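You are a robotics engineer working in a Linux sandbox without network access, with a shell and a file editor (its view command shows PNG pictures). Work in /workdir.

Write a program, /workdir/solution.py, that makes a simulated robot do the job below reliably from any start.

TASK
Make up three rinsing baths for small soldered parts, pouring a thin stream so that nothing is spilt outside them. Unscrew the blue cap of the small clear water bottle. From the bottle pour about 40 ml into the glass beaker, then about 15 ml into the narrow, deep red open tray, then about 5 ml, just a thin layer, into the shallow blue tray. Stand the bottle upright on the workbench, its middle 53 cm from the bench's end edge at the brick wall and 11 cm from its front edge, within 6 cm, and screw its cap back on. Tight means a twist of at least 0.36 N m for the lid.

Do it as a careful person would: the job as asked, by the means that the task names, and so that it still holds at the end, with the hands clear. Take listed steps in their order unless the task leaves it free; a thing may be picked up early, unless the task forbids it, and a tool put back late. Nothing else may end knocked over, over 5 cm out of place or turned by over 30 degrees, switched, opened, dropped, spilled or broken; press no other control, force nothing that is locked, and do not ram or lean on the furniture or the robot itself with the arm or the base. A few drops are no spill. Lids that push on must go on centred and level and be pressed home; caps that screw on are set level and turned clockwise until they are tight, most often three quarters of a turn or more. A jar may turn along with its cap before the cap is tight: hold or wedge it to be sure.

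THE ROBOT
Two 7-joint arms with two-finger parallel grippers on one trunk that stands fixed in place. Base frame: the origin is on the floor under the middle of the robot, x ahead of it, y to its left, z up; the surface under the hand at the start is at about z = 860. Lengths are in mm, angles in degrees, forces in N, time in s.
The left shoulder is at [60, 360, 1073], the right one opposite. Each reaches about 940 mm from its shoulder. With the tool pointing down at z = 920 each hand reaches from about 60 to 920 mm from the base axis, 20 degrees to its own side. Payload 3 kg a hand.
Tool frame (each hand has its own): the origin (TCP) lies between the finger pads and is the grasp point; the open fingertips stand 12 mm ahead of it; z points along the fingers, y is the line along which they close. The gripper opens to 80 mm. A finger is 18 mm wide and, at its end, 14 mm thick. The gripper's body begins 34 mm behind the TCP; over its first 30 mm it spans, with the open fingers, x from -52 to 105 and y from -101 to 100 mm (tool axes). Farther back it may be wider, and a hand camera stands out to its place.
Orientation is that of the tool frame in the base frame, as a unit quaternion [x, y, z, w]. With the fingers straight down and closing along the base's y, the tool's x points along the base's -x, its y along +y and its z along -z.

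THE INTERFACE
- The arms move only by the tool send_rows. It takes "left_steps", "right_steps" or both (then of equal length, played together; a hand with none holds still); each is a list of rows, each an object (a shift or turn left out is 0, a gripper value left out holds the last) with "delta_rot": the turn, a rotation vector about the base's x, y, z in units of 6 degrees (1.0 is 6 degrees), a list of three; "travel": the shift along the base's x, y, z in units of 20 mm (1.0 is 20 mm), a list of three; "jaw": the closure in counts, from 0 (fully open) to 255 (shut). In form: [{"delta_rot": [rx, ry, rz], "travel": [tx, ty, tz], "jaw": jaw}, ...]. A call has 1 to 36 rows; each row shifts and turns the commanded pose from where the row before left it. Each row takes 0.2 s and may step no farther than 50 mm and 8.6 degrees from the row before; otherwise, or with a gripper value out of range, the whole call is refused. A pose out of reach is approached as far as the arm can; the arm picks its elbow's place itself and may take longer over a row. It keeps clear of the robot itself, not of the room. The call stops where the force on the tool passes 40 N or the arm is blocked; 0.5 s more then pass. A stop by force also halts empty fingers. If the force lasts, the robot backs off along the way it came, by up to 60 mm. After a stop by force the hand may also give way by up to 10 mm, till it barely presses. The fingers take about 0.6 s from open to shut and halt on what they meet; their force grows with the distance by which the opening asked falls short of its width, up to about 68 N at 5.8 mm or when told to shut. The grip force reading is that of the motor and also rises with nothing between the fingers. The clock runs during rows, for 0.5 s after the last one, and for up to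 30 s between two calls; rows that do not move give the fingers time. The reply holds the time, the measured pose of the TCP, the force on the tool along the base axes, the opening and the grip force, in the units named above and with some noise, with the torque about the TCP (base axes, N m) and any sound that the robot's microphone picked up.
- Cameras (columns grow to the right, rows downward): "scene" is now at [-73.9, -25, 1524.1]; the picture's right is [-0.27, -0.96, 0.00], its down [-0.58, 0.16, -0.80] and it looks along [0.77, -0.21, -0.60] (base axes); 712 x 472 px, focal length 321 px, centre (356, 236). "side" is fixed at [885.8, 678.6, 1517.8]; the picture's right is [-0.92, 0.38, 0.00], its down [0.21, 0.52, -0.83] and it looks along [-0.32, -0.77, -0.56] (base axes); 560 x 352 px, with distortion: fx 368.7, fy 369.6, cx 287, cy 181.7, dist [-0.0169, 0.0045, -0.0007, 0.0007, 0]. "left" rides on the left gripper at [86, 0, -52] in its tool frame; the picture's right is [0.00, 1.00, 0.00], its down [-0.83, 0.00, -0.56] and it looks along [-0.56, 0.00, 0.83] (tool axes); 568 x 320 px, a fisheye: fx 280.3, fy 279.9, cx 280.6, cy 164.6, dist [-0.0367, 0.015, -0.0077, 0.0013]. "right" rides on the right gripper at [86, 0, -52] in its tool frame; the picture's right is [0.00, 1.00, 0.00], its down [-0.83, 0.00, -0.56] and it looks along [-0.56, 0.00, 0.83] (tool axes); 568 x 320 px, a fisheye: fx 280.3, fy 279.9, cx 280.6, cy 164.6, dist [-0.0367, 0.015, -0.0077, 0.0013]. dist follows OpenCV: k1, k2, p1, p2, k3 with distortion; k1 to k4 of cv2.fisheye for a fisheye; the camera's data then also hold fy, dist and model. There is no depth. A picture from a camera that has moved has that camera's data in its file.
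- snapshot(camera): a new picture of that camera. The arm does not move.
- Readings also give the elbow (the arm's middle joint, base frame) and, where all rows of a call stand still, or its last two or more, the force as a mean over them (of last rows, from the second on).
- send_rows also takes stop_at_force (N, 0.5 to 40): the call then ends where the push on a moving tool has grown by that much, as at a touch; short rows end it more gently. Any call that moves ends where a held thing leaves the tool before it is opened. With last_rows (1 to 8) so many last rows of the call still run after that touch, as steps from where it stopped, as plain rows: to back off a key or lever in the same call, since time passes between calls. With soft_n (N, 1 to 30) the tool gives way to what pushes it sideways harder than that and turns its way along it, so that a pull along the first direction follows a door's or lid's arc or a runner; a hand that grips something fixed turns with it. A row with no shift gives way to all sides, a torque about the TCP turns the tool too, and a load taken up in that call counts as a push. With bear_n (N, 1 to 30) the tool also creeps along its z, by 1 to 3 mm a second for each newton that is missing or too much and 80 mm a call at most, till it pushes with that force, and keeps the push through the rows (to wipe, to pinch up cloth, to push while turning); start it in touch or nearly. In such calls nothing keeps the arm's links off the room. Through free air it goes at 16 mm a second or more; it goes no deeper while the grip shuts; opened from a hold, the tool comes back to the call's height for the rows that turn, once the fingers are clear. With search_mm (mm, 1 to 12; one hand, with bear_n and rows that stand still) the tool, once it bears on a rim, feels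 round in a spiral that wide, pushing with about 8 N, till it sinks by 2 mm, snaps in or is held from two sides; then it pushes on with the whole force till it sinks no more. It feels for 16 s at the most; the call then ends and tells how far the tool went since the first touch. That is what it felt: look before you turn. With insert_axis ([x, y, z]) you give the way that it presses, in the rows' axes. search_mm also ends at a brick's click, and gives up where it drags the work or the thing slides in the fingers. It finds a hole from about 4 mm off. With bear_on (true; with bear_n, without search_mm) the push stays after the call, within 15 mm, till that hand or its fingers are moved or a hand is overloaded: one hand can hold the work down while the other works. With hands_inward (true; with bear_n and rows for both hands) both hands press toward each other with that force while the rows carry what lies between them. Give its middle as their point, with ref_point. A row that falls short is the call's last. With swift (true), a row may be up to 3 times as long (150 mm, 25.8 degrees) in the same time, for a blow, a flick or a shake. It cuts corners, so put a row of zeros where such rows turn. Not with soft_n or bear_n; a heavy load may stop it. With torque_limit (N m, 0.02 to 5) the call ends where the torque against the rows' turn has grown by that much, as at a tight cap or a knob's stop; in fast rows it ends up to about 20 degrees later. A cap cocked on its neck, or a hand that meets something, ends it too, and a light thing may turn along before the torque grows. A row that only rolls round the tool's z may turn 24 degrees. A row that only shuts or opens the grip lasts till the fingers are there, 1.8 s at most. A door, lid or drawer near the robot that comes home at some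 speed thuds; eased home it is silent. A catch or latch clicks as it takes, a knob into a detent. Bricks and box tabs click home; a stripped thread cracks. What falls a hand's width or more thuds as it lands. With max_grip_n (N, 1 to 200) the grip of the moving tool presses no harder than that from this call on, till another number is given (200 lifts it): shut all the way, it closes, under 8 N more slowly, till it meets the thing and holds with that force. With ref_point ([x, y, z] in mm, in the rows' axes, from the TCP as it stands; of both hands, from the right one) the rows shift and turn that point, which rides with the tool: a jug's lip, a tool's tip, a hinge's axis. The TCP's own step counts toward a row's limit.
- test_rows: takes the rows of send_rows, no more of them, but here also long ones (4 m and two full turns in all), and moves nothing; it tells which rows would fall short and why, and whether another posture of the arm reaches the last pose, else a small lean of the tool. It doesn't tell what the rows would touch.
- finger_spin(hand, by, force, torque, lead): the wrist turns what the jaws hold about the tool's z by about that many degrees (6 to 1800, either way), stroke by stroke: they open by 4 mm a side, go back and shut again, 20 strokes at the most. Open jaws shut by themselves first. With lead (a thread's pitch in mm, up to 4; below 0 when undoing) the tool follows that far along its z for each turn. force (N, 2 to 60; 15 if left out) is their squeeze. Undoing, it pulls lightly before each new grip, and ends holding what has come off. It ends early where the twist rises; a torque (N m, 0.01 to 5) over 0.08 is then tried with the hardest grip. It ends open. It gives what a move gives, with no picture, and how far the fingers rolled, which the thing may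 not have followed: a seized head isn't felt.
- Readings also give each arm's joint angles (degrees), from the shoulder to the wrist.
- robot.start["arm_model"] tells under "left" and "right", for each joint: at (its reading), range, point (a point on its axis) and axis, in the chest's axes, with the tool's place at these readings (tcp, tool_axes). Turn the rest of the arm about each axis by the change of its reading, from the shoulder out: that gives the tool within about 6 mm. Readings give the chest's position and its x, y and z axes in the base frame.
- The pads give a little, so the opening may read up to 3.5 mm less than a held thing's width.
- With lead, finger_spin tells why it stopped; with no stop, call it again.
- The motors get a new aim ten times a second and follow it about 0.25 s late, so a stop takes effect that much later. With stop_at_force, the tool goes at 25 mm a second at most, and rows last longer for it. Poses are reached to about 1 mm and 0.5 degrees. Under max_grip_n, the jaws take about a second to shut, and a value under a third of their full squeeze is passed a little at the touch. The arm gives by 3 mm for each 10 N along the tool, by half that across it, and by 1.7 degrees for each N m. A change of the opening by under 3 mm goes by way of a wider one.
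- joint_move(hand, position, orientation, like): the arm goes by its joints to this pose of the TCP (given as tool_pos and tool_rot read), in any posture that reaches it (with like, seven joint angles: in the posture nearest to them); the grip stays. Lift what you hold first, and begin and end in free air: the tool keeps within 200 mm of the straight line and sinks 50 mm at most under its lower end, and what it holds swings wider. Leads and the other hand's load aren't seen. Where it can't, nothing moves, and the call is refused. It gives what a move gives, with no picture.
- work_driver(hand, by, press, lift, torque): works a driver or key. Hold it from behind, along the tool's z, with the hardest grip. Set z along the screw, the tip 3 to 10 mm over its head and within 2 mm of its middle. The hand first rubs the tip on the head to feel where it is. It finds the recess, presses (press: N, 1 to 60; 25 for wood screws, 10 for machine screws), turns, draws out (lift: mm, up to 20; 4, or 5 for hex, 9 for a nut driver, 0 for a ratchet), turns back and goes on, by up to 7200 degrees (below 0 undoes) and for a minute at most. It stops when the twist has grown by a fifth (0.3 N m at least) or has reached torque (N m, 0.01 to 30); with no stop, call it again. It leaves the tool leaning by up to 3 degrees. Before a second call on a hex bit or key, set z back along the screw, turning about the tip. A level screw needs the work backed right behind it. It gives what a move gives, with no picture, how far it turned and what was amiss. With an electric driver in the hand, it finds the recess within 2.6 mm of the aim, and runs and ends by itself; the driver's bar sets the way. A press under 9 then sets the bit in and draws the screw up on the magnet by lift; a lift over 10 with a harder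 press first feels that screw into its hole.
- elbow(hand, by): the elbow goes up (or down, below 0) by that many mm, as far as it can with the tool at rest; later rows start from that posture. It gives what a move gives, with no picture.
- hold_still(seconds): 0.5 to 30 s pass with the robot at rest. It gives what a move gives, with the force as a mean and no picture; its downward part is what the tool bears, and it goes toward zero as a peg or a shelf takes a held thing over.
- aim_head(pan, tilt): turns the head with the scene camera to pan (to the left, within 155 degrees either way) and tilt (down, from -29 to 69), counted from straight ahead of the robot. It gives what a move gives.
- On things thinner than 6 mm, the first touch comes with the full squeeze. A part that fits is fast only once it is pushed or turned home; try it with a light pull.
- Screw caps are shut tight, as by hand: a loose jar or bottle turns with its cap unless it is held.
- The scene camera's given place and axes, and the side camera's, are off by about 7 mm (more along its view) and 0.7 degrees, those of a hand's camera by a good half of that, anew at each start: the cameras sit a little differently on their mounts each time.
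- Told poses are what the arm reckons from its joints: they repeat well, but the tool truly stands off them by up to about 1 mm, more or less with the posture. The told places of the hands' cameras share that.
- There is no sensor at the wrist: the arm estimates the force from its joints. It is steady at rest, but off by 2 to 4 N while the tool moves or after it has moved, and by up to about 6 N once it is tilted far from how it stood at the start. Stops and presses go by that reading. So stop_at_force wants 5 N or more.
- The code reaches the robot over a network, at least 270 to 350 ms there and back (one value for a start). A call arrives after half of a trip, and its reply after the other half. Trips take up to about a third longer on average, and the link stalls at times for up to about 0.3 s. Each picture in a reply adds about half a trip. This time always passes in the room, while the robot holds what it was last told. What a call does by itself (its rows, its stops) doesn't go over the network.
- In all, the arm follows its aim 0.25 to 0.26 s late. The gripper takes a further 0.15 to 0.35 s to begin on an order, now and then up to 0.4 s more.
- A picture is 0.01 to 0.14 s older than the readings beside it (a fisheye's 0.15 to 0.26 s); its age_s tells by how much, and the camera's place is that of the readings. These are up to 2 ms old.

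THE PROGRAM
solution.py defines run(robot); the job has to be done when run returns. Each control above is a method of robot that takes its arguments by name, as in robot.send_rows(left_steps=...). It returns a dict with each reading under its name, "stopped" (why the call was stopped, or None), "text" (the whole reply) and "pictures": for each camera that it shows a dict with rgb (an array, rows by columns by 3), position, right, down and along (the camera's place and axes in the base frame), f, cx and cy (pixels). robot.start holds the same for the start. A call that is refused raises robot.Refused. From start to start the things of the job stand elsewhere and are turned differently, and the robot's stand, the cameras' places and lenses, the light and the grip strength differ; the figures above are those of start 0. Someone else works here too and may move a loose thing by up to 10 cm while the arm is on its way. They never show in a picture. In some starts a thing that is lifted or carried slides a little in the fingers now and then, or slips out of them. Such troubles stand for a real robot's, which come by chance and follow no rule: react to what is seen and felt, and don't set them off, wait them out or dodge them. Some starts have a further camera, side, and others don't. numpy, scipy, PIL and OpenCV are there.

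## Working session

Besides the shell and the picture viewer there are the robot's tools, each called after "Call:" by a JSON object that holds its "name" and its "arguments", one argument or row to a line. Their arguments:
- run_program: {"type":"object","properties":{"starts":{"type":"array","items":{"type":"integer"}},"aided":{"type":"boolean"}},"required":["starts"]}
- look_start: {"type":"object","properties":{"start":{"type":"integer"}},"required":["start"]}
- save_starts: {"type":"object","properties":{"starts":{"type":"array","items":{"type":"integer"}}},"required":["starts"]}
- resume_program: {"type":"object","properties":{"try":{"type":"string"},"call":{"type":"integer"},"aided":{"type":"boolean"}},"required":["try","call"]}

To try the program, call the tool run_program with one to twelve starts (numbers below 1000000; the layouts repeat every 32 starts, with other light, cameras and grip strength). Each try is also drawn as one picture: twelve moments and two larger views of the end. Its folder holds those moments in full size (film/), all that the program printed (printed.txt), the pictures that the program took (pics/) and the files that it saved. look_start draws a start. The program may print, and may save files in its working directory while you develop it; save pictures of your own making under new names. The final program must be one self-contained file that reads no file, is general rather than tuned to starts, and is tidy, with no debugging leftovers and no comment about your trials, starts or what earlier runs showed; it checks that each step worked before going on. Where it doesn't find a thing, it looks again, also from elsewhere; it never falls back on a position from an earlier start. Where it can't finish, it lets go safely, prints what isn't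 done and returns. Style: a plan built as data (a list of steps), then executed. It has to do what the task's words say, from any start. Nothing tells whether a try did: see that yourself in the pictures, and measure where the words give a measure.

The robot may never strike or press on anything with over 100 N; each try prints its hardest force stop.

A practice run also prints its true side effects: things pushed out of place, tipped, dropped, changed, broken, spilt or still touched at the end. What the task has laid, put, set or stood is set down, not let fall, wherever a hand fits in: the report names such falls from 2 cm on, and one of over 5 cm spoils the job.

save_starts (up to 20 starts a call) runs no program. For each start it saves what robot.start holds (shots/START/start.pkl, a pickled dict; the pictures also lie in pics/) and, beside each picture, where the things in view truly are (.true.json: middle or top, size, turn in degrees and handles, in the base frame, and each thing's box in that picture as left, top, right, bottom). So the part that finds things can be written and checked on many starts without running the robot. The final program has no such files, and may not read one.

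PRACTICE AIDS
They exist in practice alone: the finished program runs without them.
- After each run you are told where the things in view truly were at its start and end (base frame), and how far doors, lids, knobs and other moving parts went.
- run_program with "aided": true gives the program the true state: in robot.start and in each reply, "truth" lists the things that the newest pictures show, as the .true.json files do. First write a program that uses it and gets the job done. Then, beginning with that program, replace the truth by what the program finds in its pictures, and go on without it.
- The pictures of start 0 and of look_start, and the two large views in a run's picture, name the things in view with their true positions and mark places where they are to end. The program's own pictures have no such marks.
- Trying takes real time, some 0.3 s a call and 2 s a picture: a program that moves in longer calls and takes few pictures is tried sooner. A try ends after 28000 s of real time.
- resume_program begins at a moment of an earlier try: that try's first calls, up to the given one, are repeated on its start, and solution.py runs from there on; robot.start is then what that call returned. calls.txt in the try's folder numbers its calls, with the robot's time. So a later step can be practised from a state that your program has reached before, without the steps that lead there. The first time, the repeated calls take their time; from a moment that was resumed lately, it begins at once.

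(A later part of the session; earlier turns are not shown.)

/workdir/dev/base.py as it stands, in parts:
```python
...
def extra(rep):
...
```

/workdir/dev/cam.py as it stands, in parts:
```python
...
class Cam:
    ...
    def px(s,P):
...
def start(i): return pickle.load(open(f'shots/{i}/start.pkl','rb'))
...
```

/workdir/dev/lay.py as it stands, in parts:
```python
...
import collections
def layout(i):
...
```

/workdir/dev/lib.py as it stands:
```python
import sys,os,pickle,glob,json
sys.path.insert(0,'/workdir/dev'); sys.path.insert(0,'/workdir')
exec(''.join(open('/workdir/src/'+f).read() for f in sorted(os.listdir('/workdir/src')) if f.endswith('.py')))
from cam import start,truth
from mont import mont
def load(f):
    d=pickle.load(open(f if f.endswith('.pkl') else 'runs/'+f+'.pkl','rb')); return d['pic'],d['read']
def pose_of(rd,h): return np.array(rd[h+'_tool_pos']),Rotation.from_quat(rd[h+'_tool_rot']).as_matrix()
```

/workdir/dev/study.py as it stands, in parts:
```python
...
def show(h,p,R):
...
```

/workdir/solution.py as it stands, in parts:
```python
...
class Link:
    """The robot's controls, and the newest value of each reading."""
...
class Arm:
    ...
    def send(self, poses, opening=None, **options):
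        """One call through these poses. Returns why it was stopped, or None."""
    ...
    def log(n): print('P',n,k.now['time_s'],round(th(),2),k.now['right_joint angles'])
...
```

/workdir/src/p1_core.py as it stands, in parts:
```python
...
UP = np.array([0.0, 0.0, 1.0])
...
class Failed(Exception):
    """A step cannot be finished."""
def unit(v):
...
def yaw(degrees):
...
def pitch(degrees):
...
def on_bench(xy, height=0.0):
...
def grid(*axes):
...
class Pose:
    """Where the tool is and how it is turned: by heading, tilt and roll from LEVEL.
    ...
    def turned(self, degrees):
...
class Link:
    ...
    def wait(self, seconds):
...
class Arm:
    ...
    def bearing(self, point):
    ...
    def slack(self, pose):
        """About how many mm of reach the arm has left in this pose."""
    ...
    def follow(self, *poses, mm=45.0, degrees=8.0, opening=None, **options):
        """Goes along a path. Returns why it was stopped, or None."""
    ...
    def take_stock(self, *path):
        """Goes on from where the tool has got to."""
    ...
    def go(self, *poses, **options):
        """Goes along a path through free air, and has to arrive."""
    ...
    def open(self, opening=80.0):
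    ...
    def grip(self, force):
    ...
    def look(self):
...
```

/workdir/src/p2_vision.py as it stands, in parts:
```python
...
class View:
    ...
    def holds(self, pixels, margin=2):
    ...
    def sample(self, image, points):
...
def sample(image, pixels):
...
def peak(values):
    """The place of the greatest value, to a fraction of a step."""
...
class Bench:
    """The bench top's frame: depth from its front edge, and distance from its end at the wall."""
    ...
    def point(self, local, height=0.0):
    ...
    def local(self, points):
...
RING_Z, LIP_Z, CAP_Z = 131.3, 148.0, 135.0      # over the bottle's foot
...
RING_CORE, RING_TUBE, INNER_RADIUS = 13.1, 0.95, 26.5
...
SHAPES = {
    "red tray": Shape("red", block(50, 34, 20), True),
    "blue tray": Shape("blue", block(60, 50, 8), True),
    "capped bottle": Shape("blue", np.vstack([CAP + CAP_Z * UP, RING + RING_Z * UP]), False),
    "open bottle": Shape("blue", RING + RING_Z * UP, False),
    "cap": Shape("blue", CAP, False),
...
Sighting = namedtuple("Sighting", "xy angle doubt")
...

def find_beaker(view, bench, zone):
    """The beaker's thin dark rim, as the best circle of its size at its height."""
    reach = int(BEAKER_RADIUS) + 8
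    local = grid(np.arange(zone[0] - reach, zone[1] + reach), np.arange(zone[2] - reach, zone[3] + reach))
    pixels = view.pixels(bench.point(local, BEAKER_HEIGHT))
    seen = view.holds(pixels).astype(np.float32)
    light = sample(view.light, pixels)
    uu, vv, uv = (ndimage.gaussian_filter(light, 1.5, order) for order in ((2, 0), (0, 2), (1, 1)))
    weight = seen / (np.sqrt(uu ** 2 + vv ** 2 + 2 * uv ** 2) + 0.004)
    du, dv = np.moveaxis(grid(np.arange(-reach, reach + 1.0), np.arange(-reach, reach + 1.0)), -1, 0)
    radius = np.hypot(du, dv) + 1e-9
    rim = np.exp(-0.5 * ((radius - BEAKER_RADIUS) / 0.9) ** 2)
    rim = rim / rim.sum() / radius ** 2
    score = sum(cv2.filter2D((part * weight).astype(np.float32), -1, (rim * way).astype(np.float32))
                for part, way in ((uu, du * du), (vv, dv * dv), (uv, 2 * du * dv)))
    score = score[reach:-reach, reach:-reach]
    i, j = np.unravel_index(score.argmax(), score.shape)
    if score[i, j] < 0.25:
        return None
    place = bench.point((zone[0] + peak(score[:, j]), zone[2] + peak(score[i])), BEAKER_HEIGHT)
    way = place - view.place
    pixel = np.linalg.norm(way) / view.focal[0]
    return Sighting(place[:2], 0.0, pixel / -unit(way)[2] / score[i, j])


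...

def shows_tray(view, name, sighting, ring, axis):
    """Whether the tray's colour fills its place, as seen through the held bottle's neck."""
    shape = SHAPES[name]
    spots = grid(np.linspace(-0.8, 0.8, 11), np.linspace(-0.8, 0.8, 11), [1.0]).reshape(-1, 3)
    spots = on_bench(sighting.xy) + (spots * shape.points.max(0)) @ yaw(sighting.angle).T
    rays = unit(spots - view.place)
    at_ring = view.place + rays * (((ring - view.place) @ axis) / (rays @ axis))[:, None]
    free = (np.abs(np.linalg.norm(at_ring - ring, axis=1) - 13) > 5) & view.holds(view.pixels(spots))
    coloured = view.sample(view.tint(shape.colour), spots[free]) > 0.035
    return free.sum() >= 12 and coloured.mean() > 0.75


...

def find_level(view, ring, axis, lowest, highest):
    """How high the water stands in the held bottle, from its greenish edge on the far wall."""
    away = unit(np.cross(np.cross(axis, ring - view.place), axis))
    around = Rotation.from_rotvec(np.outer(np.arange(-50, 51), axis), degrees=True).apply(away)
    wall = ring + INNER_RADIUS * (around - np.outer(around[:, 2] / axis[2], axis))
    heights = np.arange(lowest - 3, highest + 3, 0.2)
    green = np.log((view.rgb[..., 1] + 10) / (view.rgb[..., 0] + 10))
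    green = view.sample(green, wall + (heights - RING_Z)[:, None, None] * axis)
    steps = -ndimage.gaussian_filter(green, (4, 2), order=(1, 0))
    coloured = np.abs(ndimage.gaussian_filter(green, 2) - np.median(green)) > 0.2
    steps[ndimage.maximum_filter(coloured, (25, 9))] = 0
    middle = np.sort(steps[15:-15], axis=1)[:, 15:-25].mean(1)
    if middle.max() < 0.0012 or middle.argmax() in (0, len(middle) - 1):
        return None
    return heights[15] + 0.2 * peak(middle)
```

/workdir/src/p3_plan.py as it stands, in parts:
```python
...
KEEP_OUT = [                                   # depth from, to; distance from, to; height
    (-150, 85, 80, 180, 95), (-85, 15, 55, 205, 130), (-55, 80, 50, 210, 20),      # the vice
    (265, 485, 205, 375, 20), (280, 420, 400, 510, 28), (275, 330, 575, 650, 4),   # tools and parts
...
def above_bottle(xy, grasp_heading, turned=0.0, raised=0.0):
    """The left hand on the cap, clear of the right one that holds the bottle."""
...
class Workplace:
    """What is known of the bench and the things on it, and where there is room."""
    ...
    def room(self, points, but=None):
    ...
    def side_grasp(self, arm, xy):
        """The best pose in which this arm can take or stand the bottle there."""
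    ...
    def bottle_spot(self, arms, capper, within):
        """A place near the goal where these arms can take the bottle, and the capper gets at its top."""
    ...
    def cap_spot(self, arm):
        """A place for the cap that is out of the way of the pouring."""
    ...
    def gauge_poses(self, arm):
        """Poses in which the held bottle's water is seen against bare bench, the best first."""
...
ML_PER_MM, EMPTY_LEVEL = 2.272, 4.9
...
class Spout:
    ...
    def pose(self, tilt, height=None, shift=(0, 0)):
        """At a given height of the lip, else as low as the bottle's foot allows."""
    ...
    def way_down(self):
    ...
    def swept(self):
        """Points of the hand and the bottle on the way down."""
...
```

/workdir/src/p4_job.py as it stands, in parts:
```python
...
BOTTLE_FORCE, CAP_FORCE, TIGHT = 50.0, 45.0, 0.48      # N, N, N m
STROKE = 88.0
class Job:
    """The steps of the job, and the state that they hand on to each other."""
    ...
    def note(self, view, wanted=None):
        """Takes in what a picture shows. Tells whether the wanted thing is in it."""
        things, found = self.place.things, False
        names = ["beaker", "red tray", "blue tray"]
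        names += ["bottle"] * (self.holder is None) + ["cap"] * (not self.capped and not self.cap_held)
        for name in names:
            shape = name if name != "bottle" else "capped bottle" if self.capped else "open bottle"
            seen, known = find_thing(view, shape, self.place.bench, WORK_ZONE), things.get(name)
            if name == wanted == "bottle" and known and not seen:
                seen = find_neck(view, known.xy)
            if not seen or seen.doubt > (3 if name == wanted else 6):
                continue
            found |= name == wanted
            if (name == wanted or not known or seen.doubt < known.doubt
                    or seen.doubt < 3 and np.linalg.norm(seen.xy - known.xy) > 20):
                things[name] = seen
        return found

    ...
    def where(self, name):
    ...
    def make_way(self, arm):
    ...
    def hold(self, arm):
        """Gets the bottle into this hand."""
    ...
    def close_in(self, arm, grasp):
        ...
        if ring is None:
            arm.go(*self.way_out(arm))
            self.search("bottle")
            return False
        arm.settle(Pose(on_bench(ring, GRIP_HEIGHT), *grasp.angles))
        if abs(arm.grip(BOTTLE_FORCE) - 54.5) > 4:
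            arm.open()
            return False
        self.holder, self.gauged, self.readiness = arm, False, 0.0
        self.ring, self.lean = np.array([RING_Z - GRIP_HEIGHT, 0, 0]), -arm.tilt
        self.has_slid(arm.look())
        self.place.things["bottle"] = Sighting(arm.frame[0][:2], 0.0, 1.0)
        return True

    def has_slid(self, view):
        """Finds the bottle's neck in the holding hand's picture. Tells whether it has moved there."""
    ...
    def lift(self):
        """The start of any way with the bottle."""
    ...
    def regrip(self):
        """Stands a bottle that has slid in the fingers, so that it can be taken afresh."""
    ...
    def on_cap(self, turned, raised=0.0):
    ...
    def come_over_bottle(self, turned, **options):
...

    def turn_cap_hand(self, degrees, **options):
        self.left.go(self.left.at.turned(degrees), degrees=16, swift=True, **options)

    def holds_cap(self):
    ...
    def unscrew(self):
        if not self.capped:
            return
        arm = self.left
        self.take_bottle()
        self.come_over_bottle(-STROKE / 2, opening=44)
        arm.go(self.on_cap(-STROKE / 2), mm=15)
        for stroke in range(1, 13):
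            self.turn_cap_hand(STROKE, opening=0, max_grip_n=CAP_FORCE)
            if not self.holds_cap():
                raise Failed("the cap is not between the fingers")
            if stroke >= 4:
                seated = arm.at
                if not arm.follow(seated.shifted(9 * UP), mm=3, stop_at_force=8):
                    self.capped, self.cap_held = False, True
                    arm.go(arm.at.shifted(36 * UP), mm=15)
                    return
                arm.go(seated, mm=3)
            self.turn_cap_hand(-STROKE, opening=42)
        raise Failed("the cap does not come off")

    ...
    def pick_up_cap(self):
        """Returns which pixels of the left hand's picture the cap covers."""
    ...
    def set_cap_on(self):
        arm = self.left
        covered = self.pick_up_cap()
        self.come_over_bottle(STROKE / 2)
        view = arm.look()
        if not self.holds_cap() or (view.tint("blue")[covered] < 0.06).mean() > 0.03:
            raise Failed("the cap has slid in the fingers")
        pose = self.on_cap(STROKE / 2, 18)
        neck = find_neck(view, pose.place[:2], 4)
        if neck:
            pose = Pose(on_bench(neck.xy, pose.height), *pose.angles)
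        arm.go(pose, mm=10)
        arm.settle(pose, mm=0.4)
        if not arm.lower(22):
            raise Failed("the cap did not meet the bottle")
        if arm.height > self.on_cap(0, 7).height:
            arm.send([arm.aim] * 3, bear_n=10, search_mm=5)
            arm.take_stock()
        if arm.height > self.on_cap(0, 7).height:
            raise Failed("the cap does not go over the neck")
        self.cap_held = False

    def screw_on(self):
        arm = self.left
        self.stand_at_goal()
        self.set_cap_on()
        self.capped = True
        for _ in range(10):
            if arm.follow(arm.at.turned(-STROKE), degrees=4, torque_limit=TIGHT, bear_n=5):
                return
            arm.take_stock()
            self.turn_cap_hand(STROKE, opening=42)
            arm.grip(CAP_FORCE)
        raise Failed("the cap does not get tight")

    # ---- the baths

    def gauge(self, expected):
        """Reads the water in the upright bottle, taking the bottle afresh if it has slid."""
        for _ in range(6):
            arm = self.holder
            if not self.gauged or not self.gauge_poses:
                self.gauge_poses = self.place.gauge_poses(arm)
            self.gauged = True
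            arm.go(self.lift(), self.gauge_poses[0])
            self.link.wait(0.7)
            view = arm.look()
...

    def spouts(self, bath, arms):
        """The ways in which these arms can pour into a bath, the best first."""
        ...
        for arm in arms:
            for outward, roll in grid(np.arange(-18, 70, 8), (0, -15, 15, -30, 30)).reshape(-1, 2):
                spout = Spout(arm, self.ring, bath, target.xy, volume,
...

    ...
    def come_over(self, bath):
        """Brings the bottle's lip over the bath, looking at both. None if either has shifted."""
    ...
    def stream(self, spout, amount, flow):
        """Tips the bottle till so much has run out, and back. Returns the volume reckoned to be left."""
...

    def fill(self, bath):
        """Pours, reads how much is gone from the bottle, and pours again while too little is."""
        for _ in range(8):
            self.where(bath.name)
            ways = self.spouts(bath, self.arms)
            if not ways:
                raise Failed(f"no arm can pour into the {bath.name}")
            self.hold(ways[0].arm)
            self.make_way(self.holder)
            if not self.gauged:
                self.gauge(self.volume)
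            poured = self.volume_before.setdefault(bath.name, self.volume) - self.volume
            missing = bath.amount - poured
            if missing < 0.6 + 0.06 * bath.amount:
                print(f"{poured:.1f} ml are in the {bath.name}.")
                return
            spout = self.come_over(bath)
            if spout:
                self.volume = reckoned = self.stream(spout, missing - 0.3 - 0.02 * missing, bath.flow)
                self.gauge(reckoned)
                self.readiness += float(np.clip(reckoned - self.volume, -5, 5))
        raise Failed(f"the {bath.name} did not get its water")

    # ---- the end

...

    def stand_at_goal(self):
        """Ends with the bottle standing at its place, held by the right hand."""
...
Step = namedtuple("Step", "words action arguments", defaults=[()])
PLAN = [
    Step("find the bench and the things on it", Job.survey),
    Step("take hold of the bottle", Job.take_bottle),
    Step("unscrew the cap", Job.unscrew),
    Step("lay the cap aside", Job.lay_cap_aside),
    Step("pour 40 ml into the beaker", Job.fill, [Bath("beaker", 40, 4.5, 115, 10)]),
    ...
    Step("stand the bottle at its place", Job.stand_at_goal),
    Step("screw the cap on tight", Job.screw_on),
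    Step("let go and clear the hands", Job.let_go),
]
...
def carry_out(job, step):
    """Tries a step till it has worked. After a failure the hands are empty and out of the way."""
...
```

```bash
cd /workdir && python3 - <<'E'
p='/workdir/src/p2_vision.py'; s=open(p).read()
a=s.index('def shows_tray'); b=s.index('def find_level')
new='''def shows_bath(view, name, sighting, ring):
    """Whether a bath is at its place, as seen through the neck of the bottle (ring: tool frame)."""
    if name == "beaker":
        seen = find_beaker(view, Bench(sighting.xy, 0), (-15, 15, -15, 15), least=0.15)
        return bool(seen) and np.linalg.norm(seen.xy - sighting.xy) < 8
    shape, (place, rot) = SHAPES[name], view.tool
    spots = grid(np.linspace(-0.8, 0.8, 11), np.linspace(-0.8, 0.8, 11), [1.0]).reshape(-1, 3)
    spots = on_bench(sighting.xy) + (spots * shape.points.max(0)) @ yaw(sighting.angle).T
    camera, rays = (view.place - place) @ rot - ring, (spots - view.place) @ rot
    off_axis = np.linalg.norm(camera - rays * camera[0] / rays[:, :1], axis=1)
    free = (np.abs(off_axis - RING_CORE) > 5) & view.holds(view.pixels(spots))
    coloured = view.sample(view.tint(shape.colour), spots[free]) > 0.035
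    return free.sum() >= 12 and coloured.mean() > 0.75


def find_ring(view, near, axis, spread, standing=False):
    """Where the blue ring on the bottle's neck is, within spread of near, or None.

    The ring of a standing bottle is looked for at the height of near alone."""
    toward = unit(np.cross(np.cross(axis, view.place - near), axis))
    radial = Rotation.from_rotvec(np.outer(np.linspace(-72, 72, 25), axis), degrees=True).apply(toward)
    pixel = np.linalg.norm(near - view.place) / view.focal[0]
    across = np.arange(-spread, spread + pixel, min(2 * pixel, 0.7)) / pixel
    if standing:
        ways, shifts = np.eye(3)[:2], grid(across, [0.0])
        depths = np.outer(across * pixel, toward)
    else:
        ways, shifts = np.eye(3), grid(across, across)
        count = 2 * math.ceil(spread / (60 * pixel ** 2)) + 1
        depths = np.outer(np.linspace(-spread, spread, count), unit(near - view.place))
    shifts = shifts.reshape(-1, 1, 2)

    def outline(offset, beyond=0.0):
        core = near + offset + RING_CORE * radial
        outward = unit(np.cross(core - view.place, np.cross(axis, radial)))
        return view.pixels(core + (RING_TUBE + beyond) * outward)

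    tint = view.tint("blue", 1.0)
    best = (-np.inf, None)
    for depth in depths:
        inside, *outside = (sample(tint, outline(depth, beyond) + shifts)
                            for beyond in (-0.7, 0.5 + 1.5 * pixel, 3.0, 4.5))
        score = np.clip(inside - np.maximum(np.max(outside, axis=0), 0), -0.1, 0.2).mean(1)
        best = max(best, (score.max(), outline(depth) + shifts[score.argmax()]), key=lambda item: item[0])
    if best[0] < 0.04:
        return None
    fit = least_squares(lambda p: (outline(p @ ways) - best[1]).ravel(), np.zeros(len(ways)))
    offsets = np.arange(-3, 3.1, 0.25)
    channels = cv2.split(cv2.GaussianBlur(view.rgb, (0, 0), 0.7))
    for _ in range(3):
        at = outline(fit.x @ ways)
        out = unit(outline(fit.x @ ways, 1.0) - at)
        colours = np.array([sample(c, at[:, None] + offsets[:, None] * out[:, None]) for c in channels])
        steep = np.linalg.norm(ndimage.gaussian_filter1d(colours, 2, order=1, mode="nearest"), axis=0)
        steep *= np.gradient(colours[2] - colours[0], axis=1) < 0
        edge = at + out * np.array([[offsets[0] + 0.25 * peak(row)] for row in steep])
        fit = least_squares(lambda p: ((outline(p @ ways) - edge) * out).sum(1), fit.x,
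                            loss="cauchy", f_scale=0.3)
    return near + fit.x @ ways if np.median(np.abs(fit.fun)) < 0.45 else None


def find_neck(view, xy, spread=10.0):
    """The standing bottle near xy, by its ring alone, or None."""
    near = on_bench(xy, RING_Z)
    way = near - view.place
    if unit(way)[2] > -0.2 or not view.holds(view.pixels(near), 20):
        return None
    ring = find_ring(view, near, UP, spread, standing=True)
    return None if ring is None else Sighting(ring[:2], 0.0, way @ way / view.focal[0] / -way[2])


def cap_pixels(view):
    """Which pixels the cap between the fingers covers."""
    place, rot = view.tool
    pixels = grid(*map(np.arange, view.size)).swapaxes(0, 1)
    near = np.linalg.norm(pixels - view.pixels(place + 7 * rot[:, 2]), axis=-1) < 48
    return ndimage.binary_erosion(near & (view.tint("blue") > 0.12))


'''
s=s[:a]+new+s[b:]
s=s.replace("def find_beaker(view, bench, zone):","def find_beaker(view, bench, zone, least=0.3):").replace("if score[i, j] < 0.25:","if score[i, j] < least:")
open(p,'w').write(s)

p='/workdir/src/p4_job.py'; s=open(p).read()
s=s.replace("if not seen or seen.doubt > (3 if name == wanted else 6):","if not seen or seen.doubt > 5:")
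s=s.replace("self.holder, self.gauged, self.readiness = arm, False, 0.0","self.holder, self.gauge_poses, self.gauged, self.readiness = arm, [], False, 0.0")
a=s.index('    def gauge(self, expected)'); b=s.index('    def spouts')
s=s[:a]+'''    def gauge(self):
        """Reads the water in the upright bottle, taking the bottle afresh if it has slid."""
        window = (40, 82)
        if self.volume:
            level = self.volume / ML_PER_MM + EMPTY_LEVEL
            window = (max(level - 7, 39), level + 7)
        for _ in range(6):
            arm = self.holder
            self.gauge_poses = self.gauge_poses or self.place.gauge_poses(arm)
            arm.go(self.lift(), self.gauge_poses[0], degrees=6)
            self.link.wait(0.7)
            view = arm.look()
            if self.has_slid(view):
                self.regrip()
                continue
            place, rot = view.tool
            level = find_level(view, place + rot @ self.ring, rot @ pitch(-self.lean)[:, 0], *window)
            if level is not None:
                self.note(view)
                self.volume, self.gauged = (level - EMPTY_LEVEL) * ML_PER_MM, True
                return
            self.gauge_poses, window = self.gauge_poses[3:], (40, 82)
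        raise Failed("the water's level cannot be read")

'''+s[b:]
a=s.index('    def fill(self, bath)'); b=s.index('    # ---- the end')
s=s[:a]+'''    def fill(self, bath):
        """Pours, reads how much is gone from the bottle, and pours again while too little is."""
        self.where(bath.name)
        ways = self.spouts(bath, self.arms)
        if not ways:
            raise Failed(f"no arm can pour into the {bath.name}")
        self.hold(ways[0].arm)
        for _ in range(8):
            self.make_way(self.holder)
            if not self.gauged:
                self.gauge()
            poured = self.volume_before.setdefault(bath.name, self.volume) - self.volume
            missing = bath.amount - poured
            if missing < 0.6 + 0.06 * bath.amount:
                print(f"{poured:.1f} ml are in the {bath.name}.")
                return
            spout = self.come_over(bath)
            if spout:
                self.volume = reckoned = self.stream(spout, 0.98 * missing - 0.3, bath.flow)
                self.gauge()
                self.readiness += float(np.clip(reckoned - self.volume, -5, 5))
        raise Failed(f"the {bath.name} did not get its water")

'''+s[b:]
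a=s.index('    def screw_on(self)'); b=s.index('    # ---- the baths')
s=s[:a]+'''    def tighten(self):
        arm = self.left
        if not self.holds_cap():
            self.stand_at_goal()
            self.come_round_cap(STROKE / 2)
            arm.grip(CAP_FORCE)
        for _ in range(10):
            if arm.follow(arm.at.turned(-STROKE), degrees=4, torque_limit=TIGHT, bear_n=5):
                return
            arm.take_stock()
            self.turn_cap_hand(STROKE, opening=42)
            arm.grip(CAP_FORCE)
        raise Failed("the cap does not get tight")

'''+s[b:]
s=s.replace('''        arm = self.left
        covered = self.pick_up_cap()''','''        arm = self.left
        self.stand_at_goal()
        covered = self.pick_up_cap()''')
s=s.replace('''            raise Failed("the cap does not go over the neck")
        self.cap_held = False
''','''            raise Failed("the cap does not go over the neck")
        self.capped, self.cap_held = True, False
''')
s=s.replace('''        self.come_over_bottle(-STROKE / 2, opening=44)
        arm.go(self.on_cap(-STROKE / 2), mm=15)
''','''        self.come_round_cap(-STROKE / 2)
''')
s=s.replace('''    def turn_cap_hand(''','''    def come_round_cap(self, turned):
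        self.come_over_bottle(turned, opening=44)
        self.left.go(self.on_cap(turned), mm=15)

    def turn_cap_hand(''')
s=s.replace('''    Step("screw the cap on tight", Job.screw_on),
''','''    Step("set the cap on the bottle", Job.set_cap_on),
    Step("screw the cap tight", Job.tighten),
''')
open(p,'w').write(s)
E
cat > dev/t1.py <<'E'
exec(open('dev/lay.py').read().split("if __name__")[0])
import time
class FakeRobot:
    class Refused(Exception): pass
    def __init__(s,i): s.start=start(i)
names={'bottle':'water bottle','beaker':'lab beaker','red tray':'small red tray','blue tray':'blue load tray'}
def fake(i):
    T,b=layout(i); job=Job(FakeRobot(i)); job.place=Workplace(b)
    for n,t in names.items(): job.place.things[n]=Sighting(np.array(T[t]['centre'][:2],float),T[t]['yaw']+(90 if n=='red tray' else 0),1)
    return job,b
if __name__=='__main__':
  for i in range(32):
    job,b=fake(i); P=job.place; t=time.time()
    B=P.things['bottle'].xy
    g=P.side_grasp(job.right,B)
    s='%2d grasp %s Lslack %4d'%(i,'None     ' if g.pose is None else '%4d m%3d'%(g.pose.angles[0],g.merit),job.left.slack(above_bottle(B,0,raised=45)))
    for arms,w in ((job.arms,160),(job.arms,38)):
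        try: xy=P.bottle_spot(arms,job.left,w); s+=' spot%s'%np.round(b.local(xy)-GOAL).astype(int)
        except Failed: s+=' NOSPOT'
    c=P.cap_spot(job.left); P.things['cap']=Sighting(c,0,1); s+=' cap%s'%b.local(c).astype(int); del P.things['bottle']
    job.holder=job.right; job.volume=150
    for st in PLAN[4:7]:
        bath=st.arguments[0]; w=job.spouts(bath,job.arms)
        if not w: s+=' | NONE'; continue
        w=w[0]; job.holder=w.arm; job.volume-=bath.amount
        s+=' | %s h%d r%d sl%d rm%d'%(w.arm.name[0],w.heading-w.arm.bearing(w.xy),w.roll,min(map(w.arm.slack,w.way_down())),P.room(w.swept(),bath.name))
    print(s,'%.1fs'%(time.time()-t))
E
python3 dev/t1.py
```

```text
 0 grasp None      Lslack   24 spot[-40   0] spot[-19 -10] cap[ 70 850] | r h-62 r0 sl173 rm29 | l h-18 r0 sl165 rm26 | l h14 r0 sl227 rm30 1.5s
 1 grasp    1 m  9 Lslack   -4 spot[-40   0] spot[-19   0] cap[ 70 800] | r h-14 r0 sl152 rm30 | l h-18 r0 sl100 rm30 | l h14 r0 sl141 rm30 1.1s
 2 grasp  -12 m 29 Lslack  -66 spot[-40  40] spot[-28  19] cap[  70 1000] | r h-30 r0 sl163 rm30 | l h22 r0 sl151 rm30 | l h6 r0 sl56 rm30 1.0s
 3 grasp    1 m 30 Lslack   65 spot[0 0] spot[0 0] cap[170 950] | r h-62 r0 sl86 rm30 | l h14 r0 sl277 rm30 | l h14 r0 sl75 rm30 0.7s
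 4 grasp    5 m 30 Lslack   71 spot[0 0] spot[0 0] cap[  70 1050] | r h-62 r15 sl89 rm29 | l h30 r0 sl126 rm30 | l h30 r-30 sl59 rm30 0.7s
 5 grasp  -14 m 30 Lslack  -16 spot[0 0] spot[0 0] cap[ 70 850] | NONE | r h2 r0 sl38 rm30 | r h-14 r0 sl159 rm30 0.7s
 6 grasp   -3 m 30 Lslack    1 spot[-40   0] spot[-19   0] cap[  70 1000] | r h-30 r0 sl146 rm30 | l h-10 r0 sl178 rm30 | l h46 r-30 sl53 rm30 1.0s
 7 grasp   -6 m 30 Lslack   24 spot[0 0] spot[0 0] cap[ 70 850] | r h-62 r0 sl157 rm30 | r h-30 r15 sl47 rm30 | r h-14 r0 sl80 rm30 0.6s
 8 grasp   -1 m 30 Lslack   60 spot[0 0] spot[0 0] cap[ 70 850] | r h-54 r0 sl142 rm30 | r h-14 r0 sl56 rm30 | r h-14 r0 sl133 rm30 0.7s
 9 grasp    2 m 30 Lslack   79 spot[0 0] spot[0 0] cap[ 70 850] | r h-62 r0 sl165 rm30 | l h-10 r0 sl96 rm30 | l h14 r0 sl128 rm30 0.6s
10 grasp  -12 m 30 Lslack  -68 spot[0 0] spot[0 0] cap[ 70 950] | r h-38 r0 sl255 rm28 | l h14 r0 sl210 rm30 | l h22 r-30 sl61 rm30 0.7s
11 grasp  -23 m 28 Lslack  -21 spot[0 0] spot[0 0] cap[ 70 850] | r h-38 r0 sl176 rm30 | l h54 r0 sl65 rm30 | l h38 r-30 sl57 rm19 0.4s
12 grasp   -1 m 30 Lslack  -33 spot[-40   0] spot[-19   0] cap[ 70 950] | r h-22 r0 sl145 rm30 | l h14 r0 sl145 rm30 | l h22 r-30 sl9 rm25 0.7s
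13 grasp   -6 m 30 Lslack   15 spot[0 0] spot[0 0] cap[ 70 850] | r h-22 r0 sl255 rm30 | l h30 r-15 sl57 rm30 | l h38 r-30 sl56 rm28 0.5s
14 grasp  -16 m 30 Lslack  -45 spot[-40   0] spot[-10   0] cap[ 70 950] | r h-14 r0 sl147 rm30 | l h62 r0 sl122 rm30 | l h6 r0 sl75 rm30 0.8s
15 grasp   -1 m 30 Lslack    7 spot[-40   0] spot[-19   0] cap[170 950] | r h-62 r0 sl114 rm16 | l h-18 r0 sl216 rm30 | l h30 r-15 sl53 rm30 0.8s
16 grasp  -62 m 15 Lslack  -52 spot[0 0] spot[0 0] cap[ 70 950] | r h-62 r0 sl189 rm12 | l h-2 r0 sl225 rm30 | l h14 r0 sl168 rm30 0.6s
17 grasp  -10 m 30 Lslack  -14 spot[0 0] spot[0 0] cap[ 70 900] | r h-14 r0 sl112 rm30 | r h-14 r0 sl53 rm30 | r h-46 r0 sl41 rm26 0.7s
18 grasp None      Lslack -113 spot[-40   0] spot[-10  10] cap[ 70 850] | r h-22 r0 sl181 rm30 | r h-30 r30 sl63 rm30 | r h-14 r0 sl73 rm30 0.9s
19 grasp None      Lslack  -78 spot[-40   0] spot[-28   0] cap[ 70 950] | r h-62 r0 sl139 rm26 | r h-46 r15 sl63 rm30 | r h-14 r0 sl215 rm30 2.0s
20 grasp   -2 m 30 Lslack   70 spot[0 0] spot[0 0] cap[ 70 850] | r h-54 r-15 sl136 rm29 | l h-18 r0 sl120 rm30 | l h14 r0 sl87 rm30 0.6s
21 grasp  -54 m 24 Lslack  -67 spot[0 0] spot[0 0] cap[ 70 950] | r h-46 r0 sl102 rm29 | l h30 r0 sl213 rm30 | l h38 r-30 sl60 rm30 0.6s
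22 grasp   -9 m 28 Lslack   62 spot[0 0] spot[0 0] cap[  70 1000] | r h-30 r0 sl268 rm30 | l h-18 r0 sl261 rm30 | l h-2 r0 sl42 rm22 0.8s
23 grasp    0 m 16 Lslack -100 spot[0 0] spot[0 0] cap[ 70 850] | r h-38 r30 sl53 rm30 | l h22 r-15 sl54 rm30 | l h14 r0 sl63 rm30 0.4s
24 grasp   -1 m 30 Lslack   62 spot[0 0] spot[0 0] cap[  70 1000] | r h-14 r0 sl145 rm30 | l h-18 r0 sl230 rm30 | l h6 r0 sl47 rm30 0.7s
25 grasp  -11 m 29 Lslack  -51 spot[0 0] spot[0 0] cap[ 70 850] | r h-46 r0 sl168 rm30 | l h46 r0 sl103 rm30 | r h-14 r0 sl65 rm30 0.6s
26 grasp   -7 m 30 Lslack   18 spot[0 0] spot[0 0] cap[ 70 850] | r h-46 r0 sl173 rm30 | r h18 r0 sl89 rm30 | r h-22 r30 sl61 rm27 0.7s
27 grasp    3 m 11 Lslack  -25 spot[0 0] spot[0 0] cap[ 70 900] | r h-30 r0 sl209 rm30 | l h-18 r0 sl159 rm30 | l h14 r0 sl111 rm30 0.6s
28 grasp    5 m 30 Lslack  114 spot[0 0] spot[0 0] cap[ 70 750] | r h-46 r0 sl259 rm29 | l h14 r0 sl227 rm30 | l h14 r0 sl136 rm30 0.8s
29 grasp  -47 m 15 Lslack -129 spot[-40  40] spot[-38   0] cap[ 70 850] | r h-14 r0 sl108 rm30 | r h2 r0 sl66 rm30 | r h-62 r30 sl62 rm29 1.0s
30 grasp  -14 m 21 Lslack    0 spot[  0 -40] spot[  0 -28] cap[ 70 850] | r h-30 r0 sl199 rm30 | r h-46 r0 sl96 rm30 | r h-14 r0 sl91 rm30 1.8s
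31 grasp   -5 m 29 Lslack  -60 spot[-40   0] spot[-19   0] cap[ 70 850] | NONE | l h-18 r0 sl60 rm30 | l h14 r0 sl105 rm30 0.8s
```

```bash
cd /workdir && sed -i 's/np.arange(-18, 70, 8), (0, -15/np.arange(-18, 100, 8), (0, -15/' src/p4_job.py && python3 dev/t1.py | cut -c1-170 | grep -E "^( 5|31|16|15|19| 3| 0| 7)" ; ls shots/5/pics shots/31/pics shots/16/pics; python3 sh.py v/a.png 2 1.5 shots/5/pics/000_right.png shots/31/pics/000_right.png shots/5/pics/000_scene.png@250,150,712,400  shots/31/pics/000_scene.png@250,150,712,400
```

```text
 0 grasp None      Lslack   24 spot[-40   0] spot[-19 -10] cap[ 70 850] | r h-62 r0 sl173 rm29 | l h-18 r0 sl165 rm26 | l h14 r0 sl227 rm30 1.8s
 3 grasp    1 m 30 Lslack   65 spot[0 0] spot[0 0] cap[170 950] | r h-62 r0 sl86 rm30 | l h94 r0 sl122 rm30 | l h14 r0 sl75 rm30 0.8s
 5 grasp  -14 m 30 Lslack  -16 spot[0 0] spot[0 0] cap[ 70 850] | r h-94 r-15 sl60 rm29 | r h-30 r30 sl61 rm30 | r h-14 r0 sl141 rm30 0.8s
 7 grasp   -6 m 30 Lslack   24 spot[0 0] spot[0 0] cap[ 70 850] | r h-62 r0 sl157 rm30 | r h-70 r30 sl66 rm30 | r h-14 r0 sl80 rm30 0.9s
15 grasp   -1 m 30 Lslack    7 spot[-40   0] spot[-19   0] cap[170 950] | r h-78 r0 sl77 rm27 | l h-18 r0 sl216 rm30 | l h30 r-15 sl53 rm30 1.1s
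16 grasp  -62 m 15 Lslack  -52 spot[0 0] spot[0 0] cap[ 70 950] | r h-94 r0 sl86 rm30 | l h-2 r0 sl225 rm30 | l h14 r0 sl168 rm30 0.9s
19 grasp None      Lslack  -78 spot[-40   0] spot[-28   0] cap[ 70 950] | r h-70 r0 sl125 rm30 | r h-46 r15 sl63 rm30 | r h-14 r0 sl215 rm30 2.2s
31 grasp   -5 m 29 Lslack  -60 spot[-40   0] spot[-19   0] cap[ 70 850] | r h-94 r0 sl88 rm15 | l h-2 r0 sl47 rm30 | l h14 r0 sl88 rm30 1.0s
shots/16/pics:
000_left.json
000_left.png
000_left.true.json
000_right.json
000_right.png
000_right.true.json
000_scene.json
000_scene.png
000_scene.true.json
000_side.json
000_side.png
000_side.true.json

shots/31/pics:
000_left.json
000_left.png
000_left.true.json
000_right.json
000_right.png
000_right.true.json
000_scene.json
000_scene.png
000_scene.true.json
000_side.json
000_side.png
000_side.true.json

shots/5/pics:
000_left.json
000_left.png
000_left.true.json
000_right.json
000_right.png
000_right.true.json
000_scene.json
000_scene.png
000_scene.true.json
000_side.json
000_side.png
000_side.true.json
```

View /workdir/v/a.png

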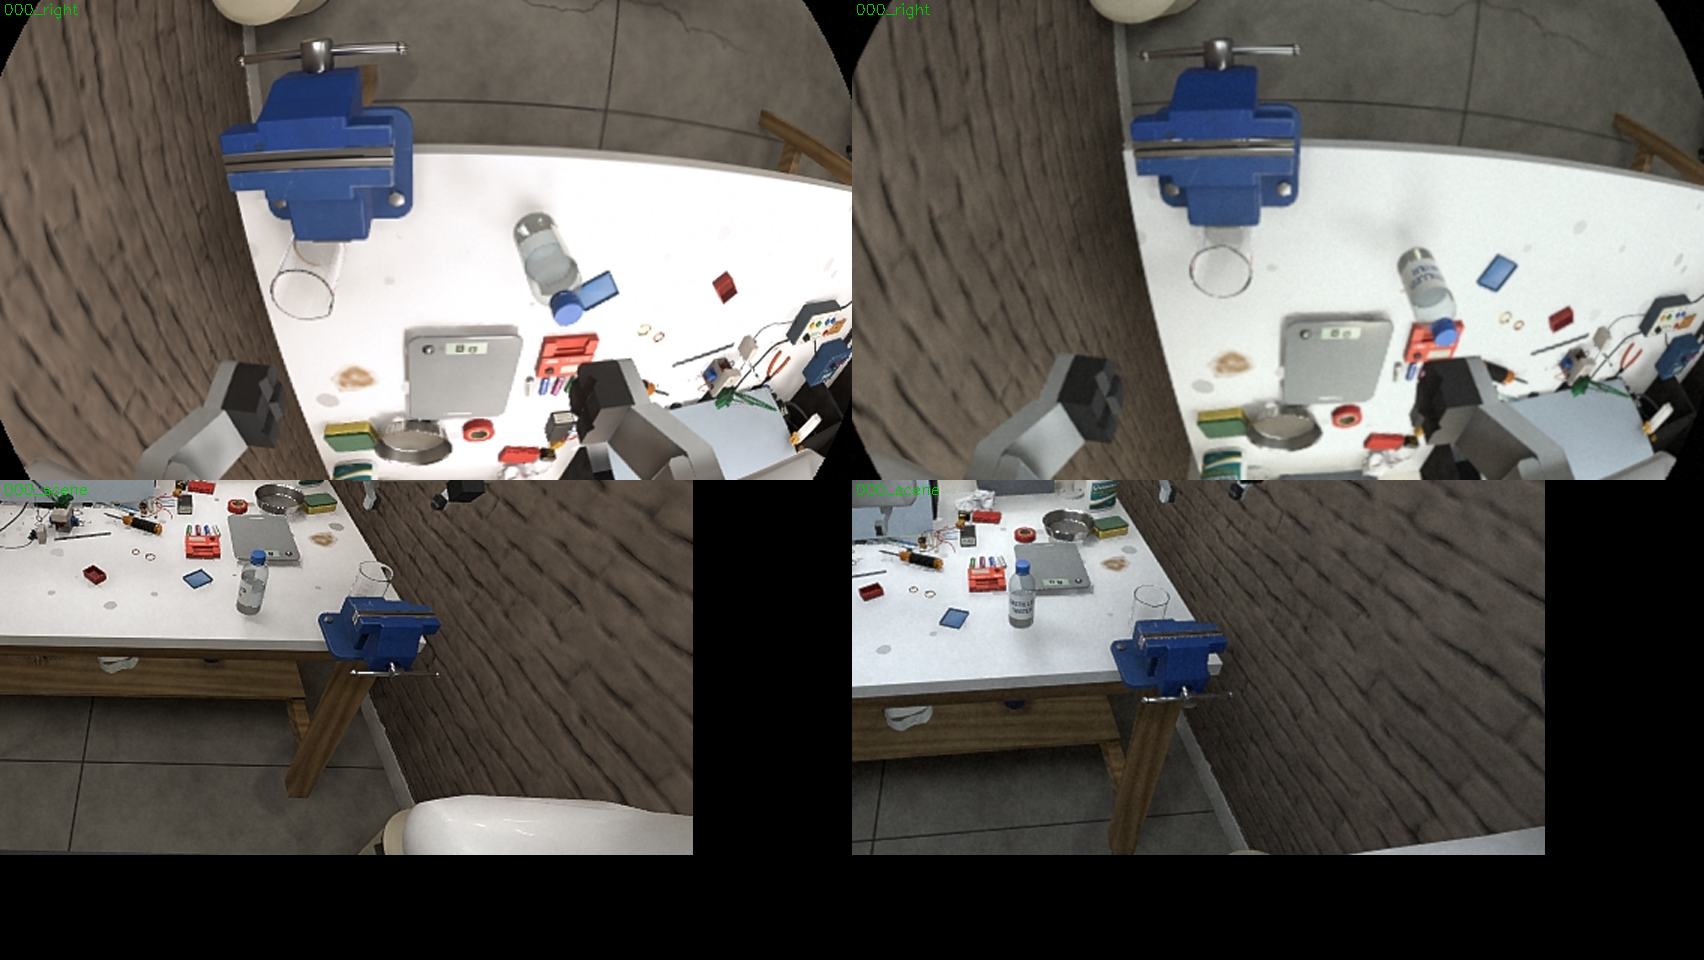

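```bash
cd /workdir && cat > dev/t2.py <<'E'
exec(open('dev/lay.py').read().split("if __name__")[0])
# carve the vice: voxels that are never seen as bench/floor
vox=grid(np.arange(-160,130,4.),np.arange(20,240,4.),np.arange(4,150,4.))
free=np.zeros(vox.shape[:3]); n=np.zeros(vox.shape[:3])
from cam import Cam
for i in range(32):
    T,b=layout(i); s=start(i)
    P=b.point(vox[...,:2]); P[...,2]+=vox[...,2]
    for c in s['pictures']:
        C=Cam(s['pictures'][c]); px=C.px(P); h,w=C.rgb.shape[:2]
        ok=(px[...,0]>0)&(px[...,0]<w-1)&(px[...,1]>0)&(px[...,1]<h-1)&(((P-C.p)@C.R[2])>50)
        if c=='scene' or c=='side':
            # arms are white too: skip unless vice is seen blue
            q=C.px(b.point((-20,130),70)); 
            if not(0<q[0]<w and 0<q[1]<h): continue
            r=C.rgb[int(q[1])-4:int(q[1])+4,int(q[0])-4:int(q[0])+4].reshape(-1,3).astype(int)
            if np.median(r[:,2]-r[:,0])<15: continue
        g=C.rgb.min(-1).astype(float); white=g>0.62*np.percentile(g,92)
        free+=ok*sample(white.astype(float),px); n+=ok
occ=(free/(n+1e-9)<0.10)
H=np.where(occ,vox[...,2],0).max(-1)
np.set_printoptions(linewidth=250)
print('   ',vox[0,::3,0,1].astype(int))
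for k in range(28,H.shape[0],2): print(int(vox[k,0,0,0]),H[k,::3].astype(int))
E
python3 dev/t2.py
```

```text
    [ 20  32  44  56  68  80  92 104 116 128 140 152 164 176 188 200 212 224 236]
-48 [148 148 148 148 148 148 148 148 148 148 148 148 148 148 148 148 148 120 112]
-40 [148 148 148 148 148 148 148 148 148 136 136 148 148 148 148 148 148 112  96]
-32 [148 148 148 148 148 148 140 140 136 136 136 136 136 140 136 148 132 104  76]
-24 [148 148 148 148 148 148 128 140 136 132 132 136 140 140 140 140 104  60  24]
-16 [148 148 148 148 148 148 124 128 124 128 132 132 136 132 136 132  92  20  12]
-8 [148 148 148 148 148 148 116 116 120 120 124 128 128 128 128 120  84   4   0]
0 [148 148 148 148 148 148 104 108 112 116 120 120 120 120 120 104  76   0   0]
8 [148 148 148 148 148 148  96 104 104 112 116 116 116 116 112  76  68   0   0]
16 [148 148 148 148 148 148  92  96 104 108 108 108 108 108 100  64  60   0   0]
24 [148 148 148 148 148 148  84  92 100 100 100 100 100 100  88  56  44   0   0]
32 [148 148 148 148 148 148  76  84  92  96  96  96  96  88  56  40  32   0   0]
40 [148 148 148 148 148 148  72  84  88  88  88  88  88  76  44   8   0   0   0]
48 [148 148 148 148 148 148  68  80  80  80  80  80  80  44  28   8   0   0   0]
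56 [148 148 148 148 148 148  60  72  72  72  72  72  72  28  24  24   0   0   0]
64 [148 148 148 148 148 148  56  64  64  64  64  64  60  20  16  16   0   0   0]
72 [148 148 148 148 148 148  48  52  52  52  48  48   8   4   0   0   0   0   0]
80 [148 148 148 148 148 148  32  36  40  40   0   0   0   0   0   0   0   0   0]
88 [148 148 148 148 148 148   0   0   0   0   0   0   0   0   0   0   0   0   0]
96 [148 148 148 148 148 148   0   0   0   0   0   0   0   0   0   0   0   0   0]
104 [148 148 148 148 148 148   0   0   0   0   0   0   0   0   0   0   0   0   0]
112 [148 148 148 148 148 148   0   0   0   0   0   0   0   0   0   0   0   0   0]
120 [148 148 148 148 148 148   0   0   0   0   0   0   0   0   0   0   0   0   0]
128 [148 148 148 148 148 148   0   0   0   0   0   0   0   0   0   0   0   0   0]
```

```bash
cd /workdir && python3 - <<'E'
p='/workdir/src/p3_plan.py'; s=open(p).read()
s=s.replace("(-150, 85, 80, 180, 95), (-85, 15, 55, 205, 130), (-55, 80, 50, 210, 20), ","(-150, 60, 84, 176, 90), (-85, 15, 55, 208, 135), (-55, 75, 50, 210, 25), ")
open(p,'w').write(s)
E
cat > dev/tail.py <<'E'


# ================================================================ DEV LOGGING (not in the final file)
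import pickle, base64, time as _time
_N = [0]; _J = [None]
def _r(a, n=1): return np.round(np.asarray(a, float), n).tolist()
def _log(*a):
    with open('log.txt', 'a') as f: print('%4d %6.1f' % (_N[0], _J[0].link.now['time_s']), *a, file=f)
def _say(*a):
    _log(*a); print('%d|%d' % (_N[0], _J[0].link.now['time_s']), *a)
_call = Link.call
def _logged_call(self, control, **kw):
    r = _call(self, control, **kw); _N[0] += 1
    h = 'left' if 'left_steps' in kw else 'right' if 'right_steps' in kw else None
    if control == 'send_rows':
        _log(h[0], len(kw[h + '_steps']), {k: v for k, v in kw.items() if 'steps' not in k} or '', _r(r[h + '_tool_pos']), 'F', r[h + '_wrist_force'], 'M', r[h + '_moment'],
             'w', r[h + '_grip_width'], 'J', _r(r[h + '_joint angles'], 0), r['stopped'] or '', [(k, r[k]) for k in r if 'sound' in k or 'heard' in k or 'search' in k] or '')
    else: _log(control, kw.get('camera', ''), [k for k in r if 'short' in k] or '')
    return r
Link.call = _logged_call
def _wrap(owner, name, show, loud=False):
    f = getattr(owner, name) if owner else globals()[name]
    def g(*a, **k):
        r = f(*a, **k); (_say if loud else _log)('  ' + name, show(r, *a)); return r
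    setattr(owner, name, g) if owner else globals().__setitem__(name, g)
_s = lambda s: s and (_r(s.xy), round(s.angle), round(s.doubt, 1))
_wrap(None, 'find_mount', lambda r, *a: r if r is None else _r(r))
_wrap(None, 'find_bench', lambda r, *a: r and (_r(r.corner), round(r.angle, 2)))
_wrap(None, 'find_thing', lambda r, v, n, *a: (n, _s(r)))
_wrap(None, 'find_neck', lambda r, *a: _s(r))
_wrap(None, 'find_ring', lambda r, v, *a: r if r is None else (_r(r), _r((r - v.tool[0]) @ v.tool[1], 2)))
_wrap(None, 'find_level', lambda r, *a: r and (round(r, 2), round((r - EMPTY_LEVEL) * ML_PER_MM, 1)))
_wrap(None, 'shows_bath', lambda r, *a: r)
_wrap(Job, 'feasible', lambda r, *a: (r.arm.name, round(r.heading), r.roll, round(r.height)))
_wrap(None, 'drained', lambda r, *a: '') if False else None
_stream = Job.stream
def _logged_stream(self, spout, amount, flow):
    v = self.volume; tips = []; send = self.holder.send
    def spy(frames, *a, **k):
        r = send(frames, *a, **k)
        tips.append((self.link.now['time_s'], self.holder.tilt, [math.degrees(math.acos(f[1][2, 0])) for f in frames])); return r
    self.holder.send = spy
    try: r = _stream(self, spout, amount, flow)
    finally: del self.holder.send
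    pickle.dump(dict(v=v, amount=amount, lean=self.lean, ready=self.readiness, tips=tips, reck=r, ring=self.ring), open('pour%d.pkl' % _N[0], 'wb'))
    _say('  stream from %.1f want %.1f reck %.1f lean %.2f ready %.1f err %.2f' % (v, amount, v - r, self.lean, self.readiness, tips[1][1] - tips[1][2][-1]), [len(t[2]) for t in tips[1:3]])
    return r
Job.stream = _logged_stream
_wrap(Job, 'gauge', lambda r, j: '%.1f ring %s' % (j.volume, _r(j.ring, 2)), True)
for _n in ('search', 'fetch', 'regrip'): _wrap(Job, _n, lambda r, j, *a: a, True)
def _state(job):
    P = lambda p: (p.place, p.angles)
    return dict(n=_N[0], arms=[(a.aim, P(a.at), a.at is a.rest, a.mount) for a in job.arms], holder=job.holder and job.holder.name,
                bench=job.place and (job.place.bench.corner, job.place.bench.angle), things=job.place and {k: tuple(v) for k, v in job.place.things.items()},
                gauge_poses=[P(p) for p in job.gauge_poses], model=job.link.robot.start.get('arm_model'),
                plain={k: v for k, v in vars(job).items() if k not in ('link', 'left', 'right', 'arms', 'place', 'holder', 'gauge_poses')})
def _restore(robot, st):
    robot.start.setdefault('arm_model', st['model']); robot.start.setdefault('chest position', [0, 0, 1072.8])
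    job = Job(robot); _N[0] = st['n']
    for a, (aim, at, rest, mount) in zip(job.arms, st['arms']): a.aim, a.at, a.mount = aim, a.rest if rest else Pose(at[0], *at[1]), mount
    job.holder = st['holder'] and getattr(job, st['holder'])
    job.place = Workplace(Bench(*st['bench'])); job.place.things = {k: Sighting(*v) for k, v in st['things'].items()}
    job.gauge_poses = [Pose(p, *a) for p, a in st['gauge_poses']]; vars(job).update(st['plain'])
    return job
def run(robot):
    job = _restore(robot, pickle.loads(base64.b64decode(_STATE))) if _STATE else Job(robot)
    _J[0] = job; t0 = _time.time(); marks = []
    if _EXTRA: return _EXTRA(job)
    for index in _STEPS:
        step = PLAN[index]; st = _state(job); st['model'] = st['model'] or pickle.loads(base64.b64decode(_STATE))['model']
        pickle.dump(st, open('state%d.pkl' % index, 'wb'))
        _log('STEP', index, step.words); marks.append('%d:%d/%ds' % (index, _N[0], job.link.now['time_s']))
        if not carry_out(job, step):
            print('NOT DONE', step.words); break
        if index == 0: _say('bench', _r(job.place.bench.corner), round(job.place.bench.angle, 1), {k: _s(v) for k, v in job.place.things.items()})
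    else:
        st = _state(job); st['model'] = st['model'] or pickle.loads(base64.b64decode(_STATE))['model']; pickle.dump(st, open('state%d.pkl' % (index + 1), 'wb'))
    print(' '.join(marks), 'end %d/%ds real %ds' % (_N[0], job.link.now['time_s'], _time.time() - t0))
E
cat > build.py <<'E'
#!/usr/bin/env python3
"""build.py final | build.py dev FIRST LAST [state.pkl] [extra.py]"""
import sys,os,base64,pickle
src=''.join(open('src/'+f).read() for f in sorted(os.listdir('src')) if f.endswith('.py'))
if sys.argv[1]=='dev':
    a,b=int(sys.argv[2]),int(sys.argv[3]); st=''; ex='_EXTRA = None\n'
    for f in sys.argv[4:]:
        if f.endswith('.pkl'): st=base64.b64encode(open(f,'rb').read()).decode(); print('resume at call',pickle.load(open(f,'rb'))['n'])
        else: ex=open(f).read()
    src+=open('dev/tail.py').read()+'_STEPS = range(%d, %d)\n_STATE = %r\n'%(a,b+1,st)+ex
open('solution.py','w').write(src); compile(src,'solution.py','exec')
E
python3 build.py dev 0 1
```

```text
(no output)
```

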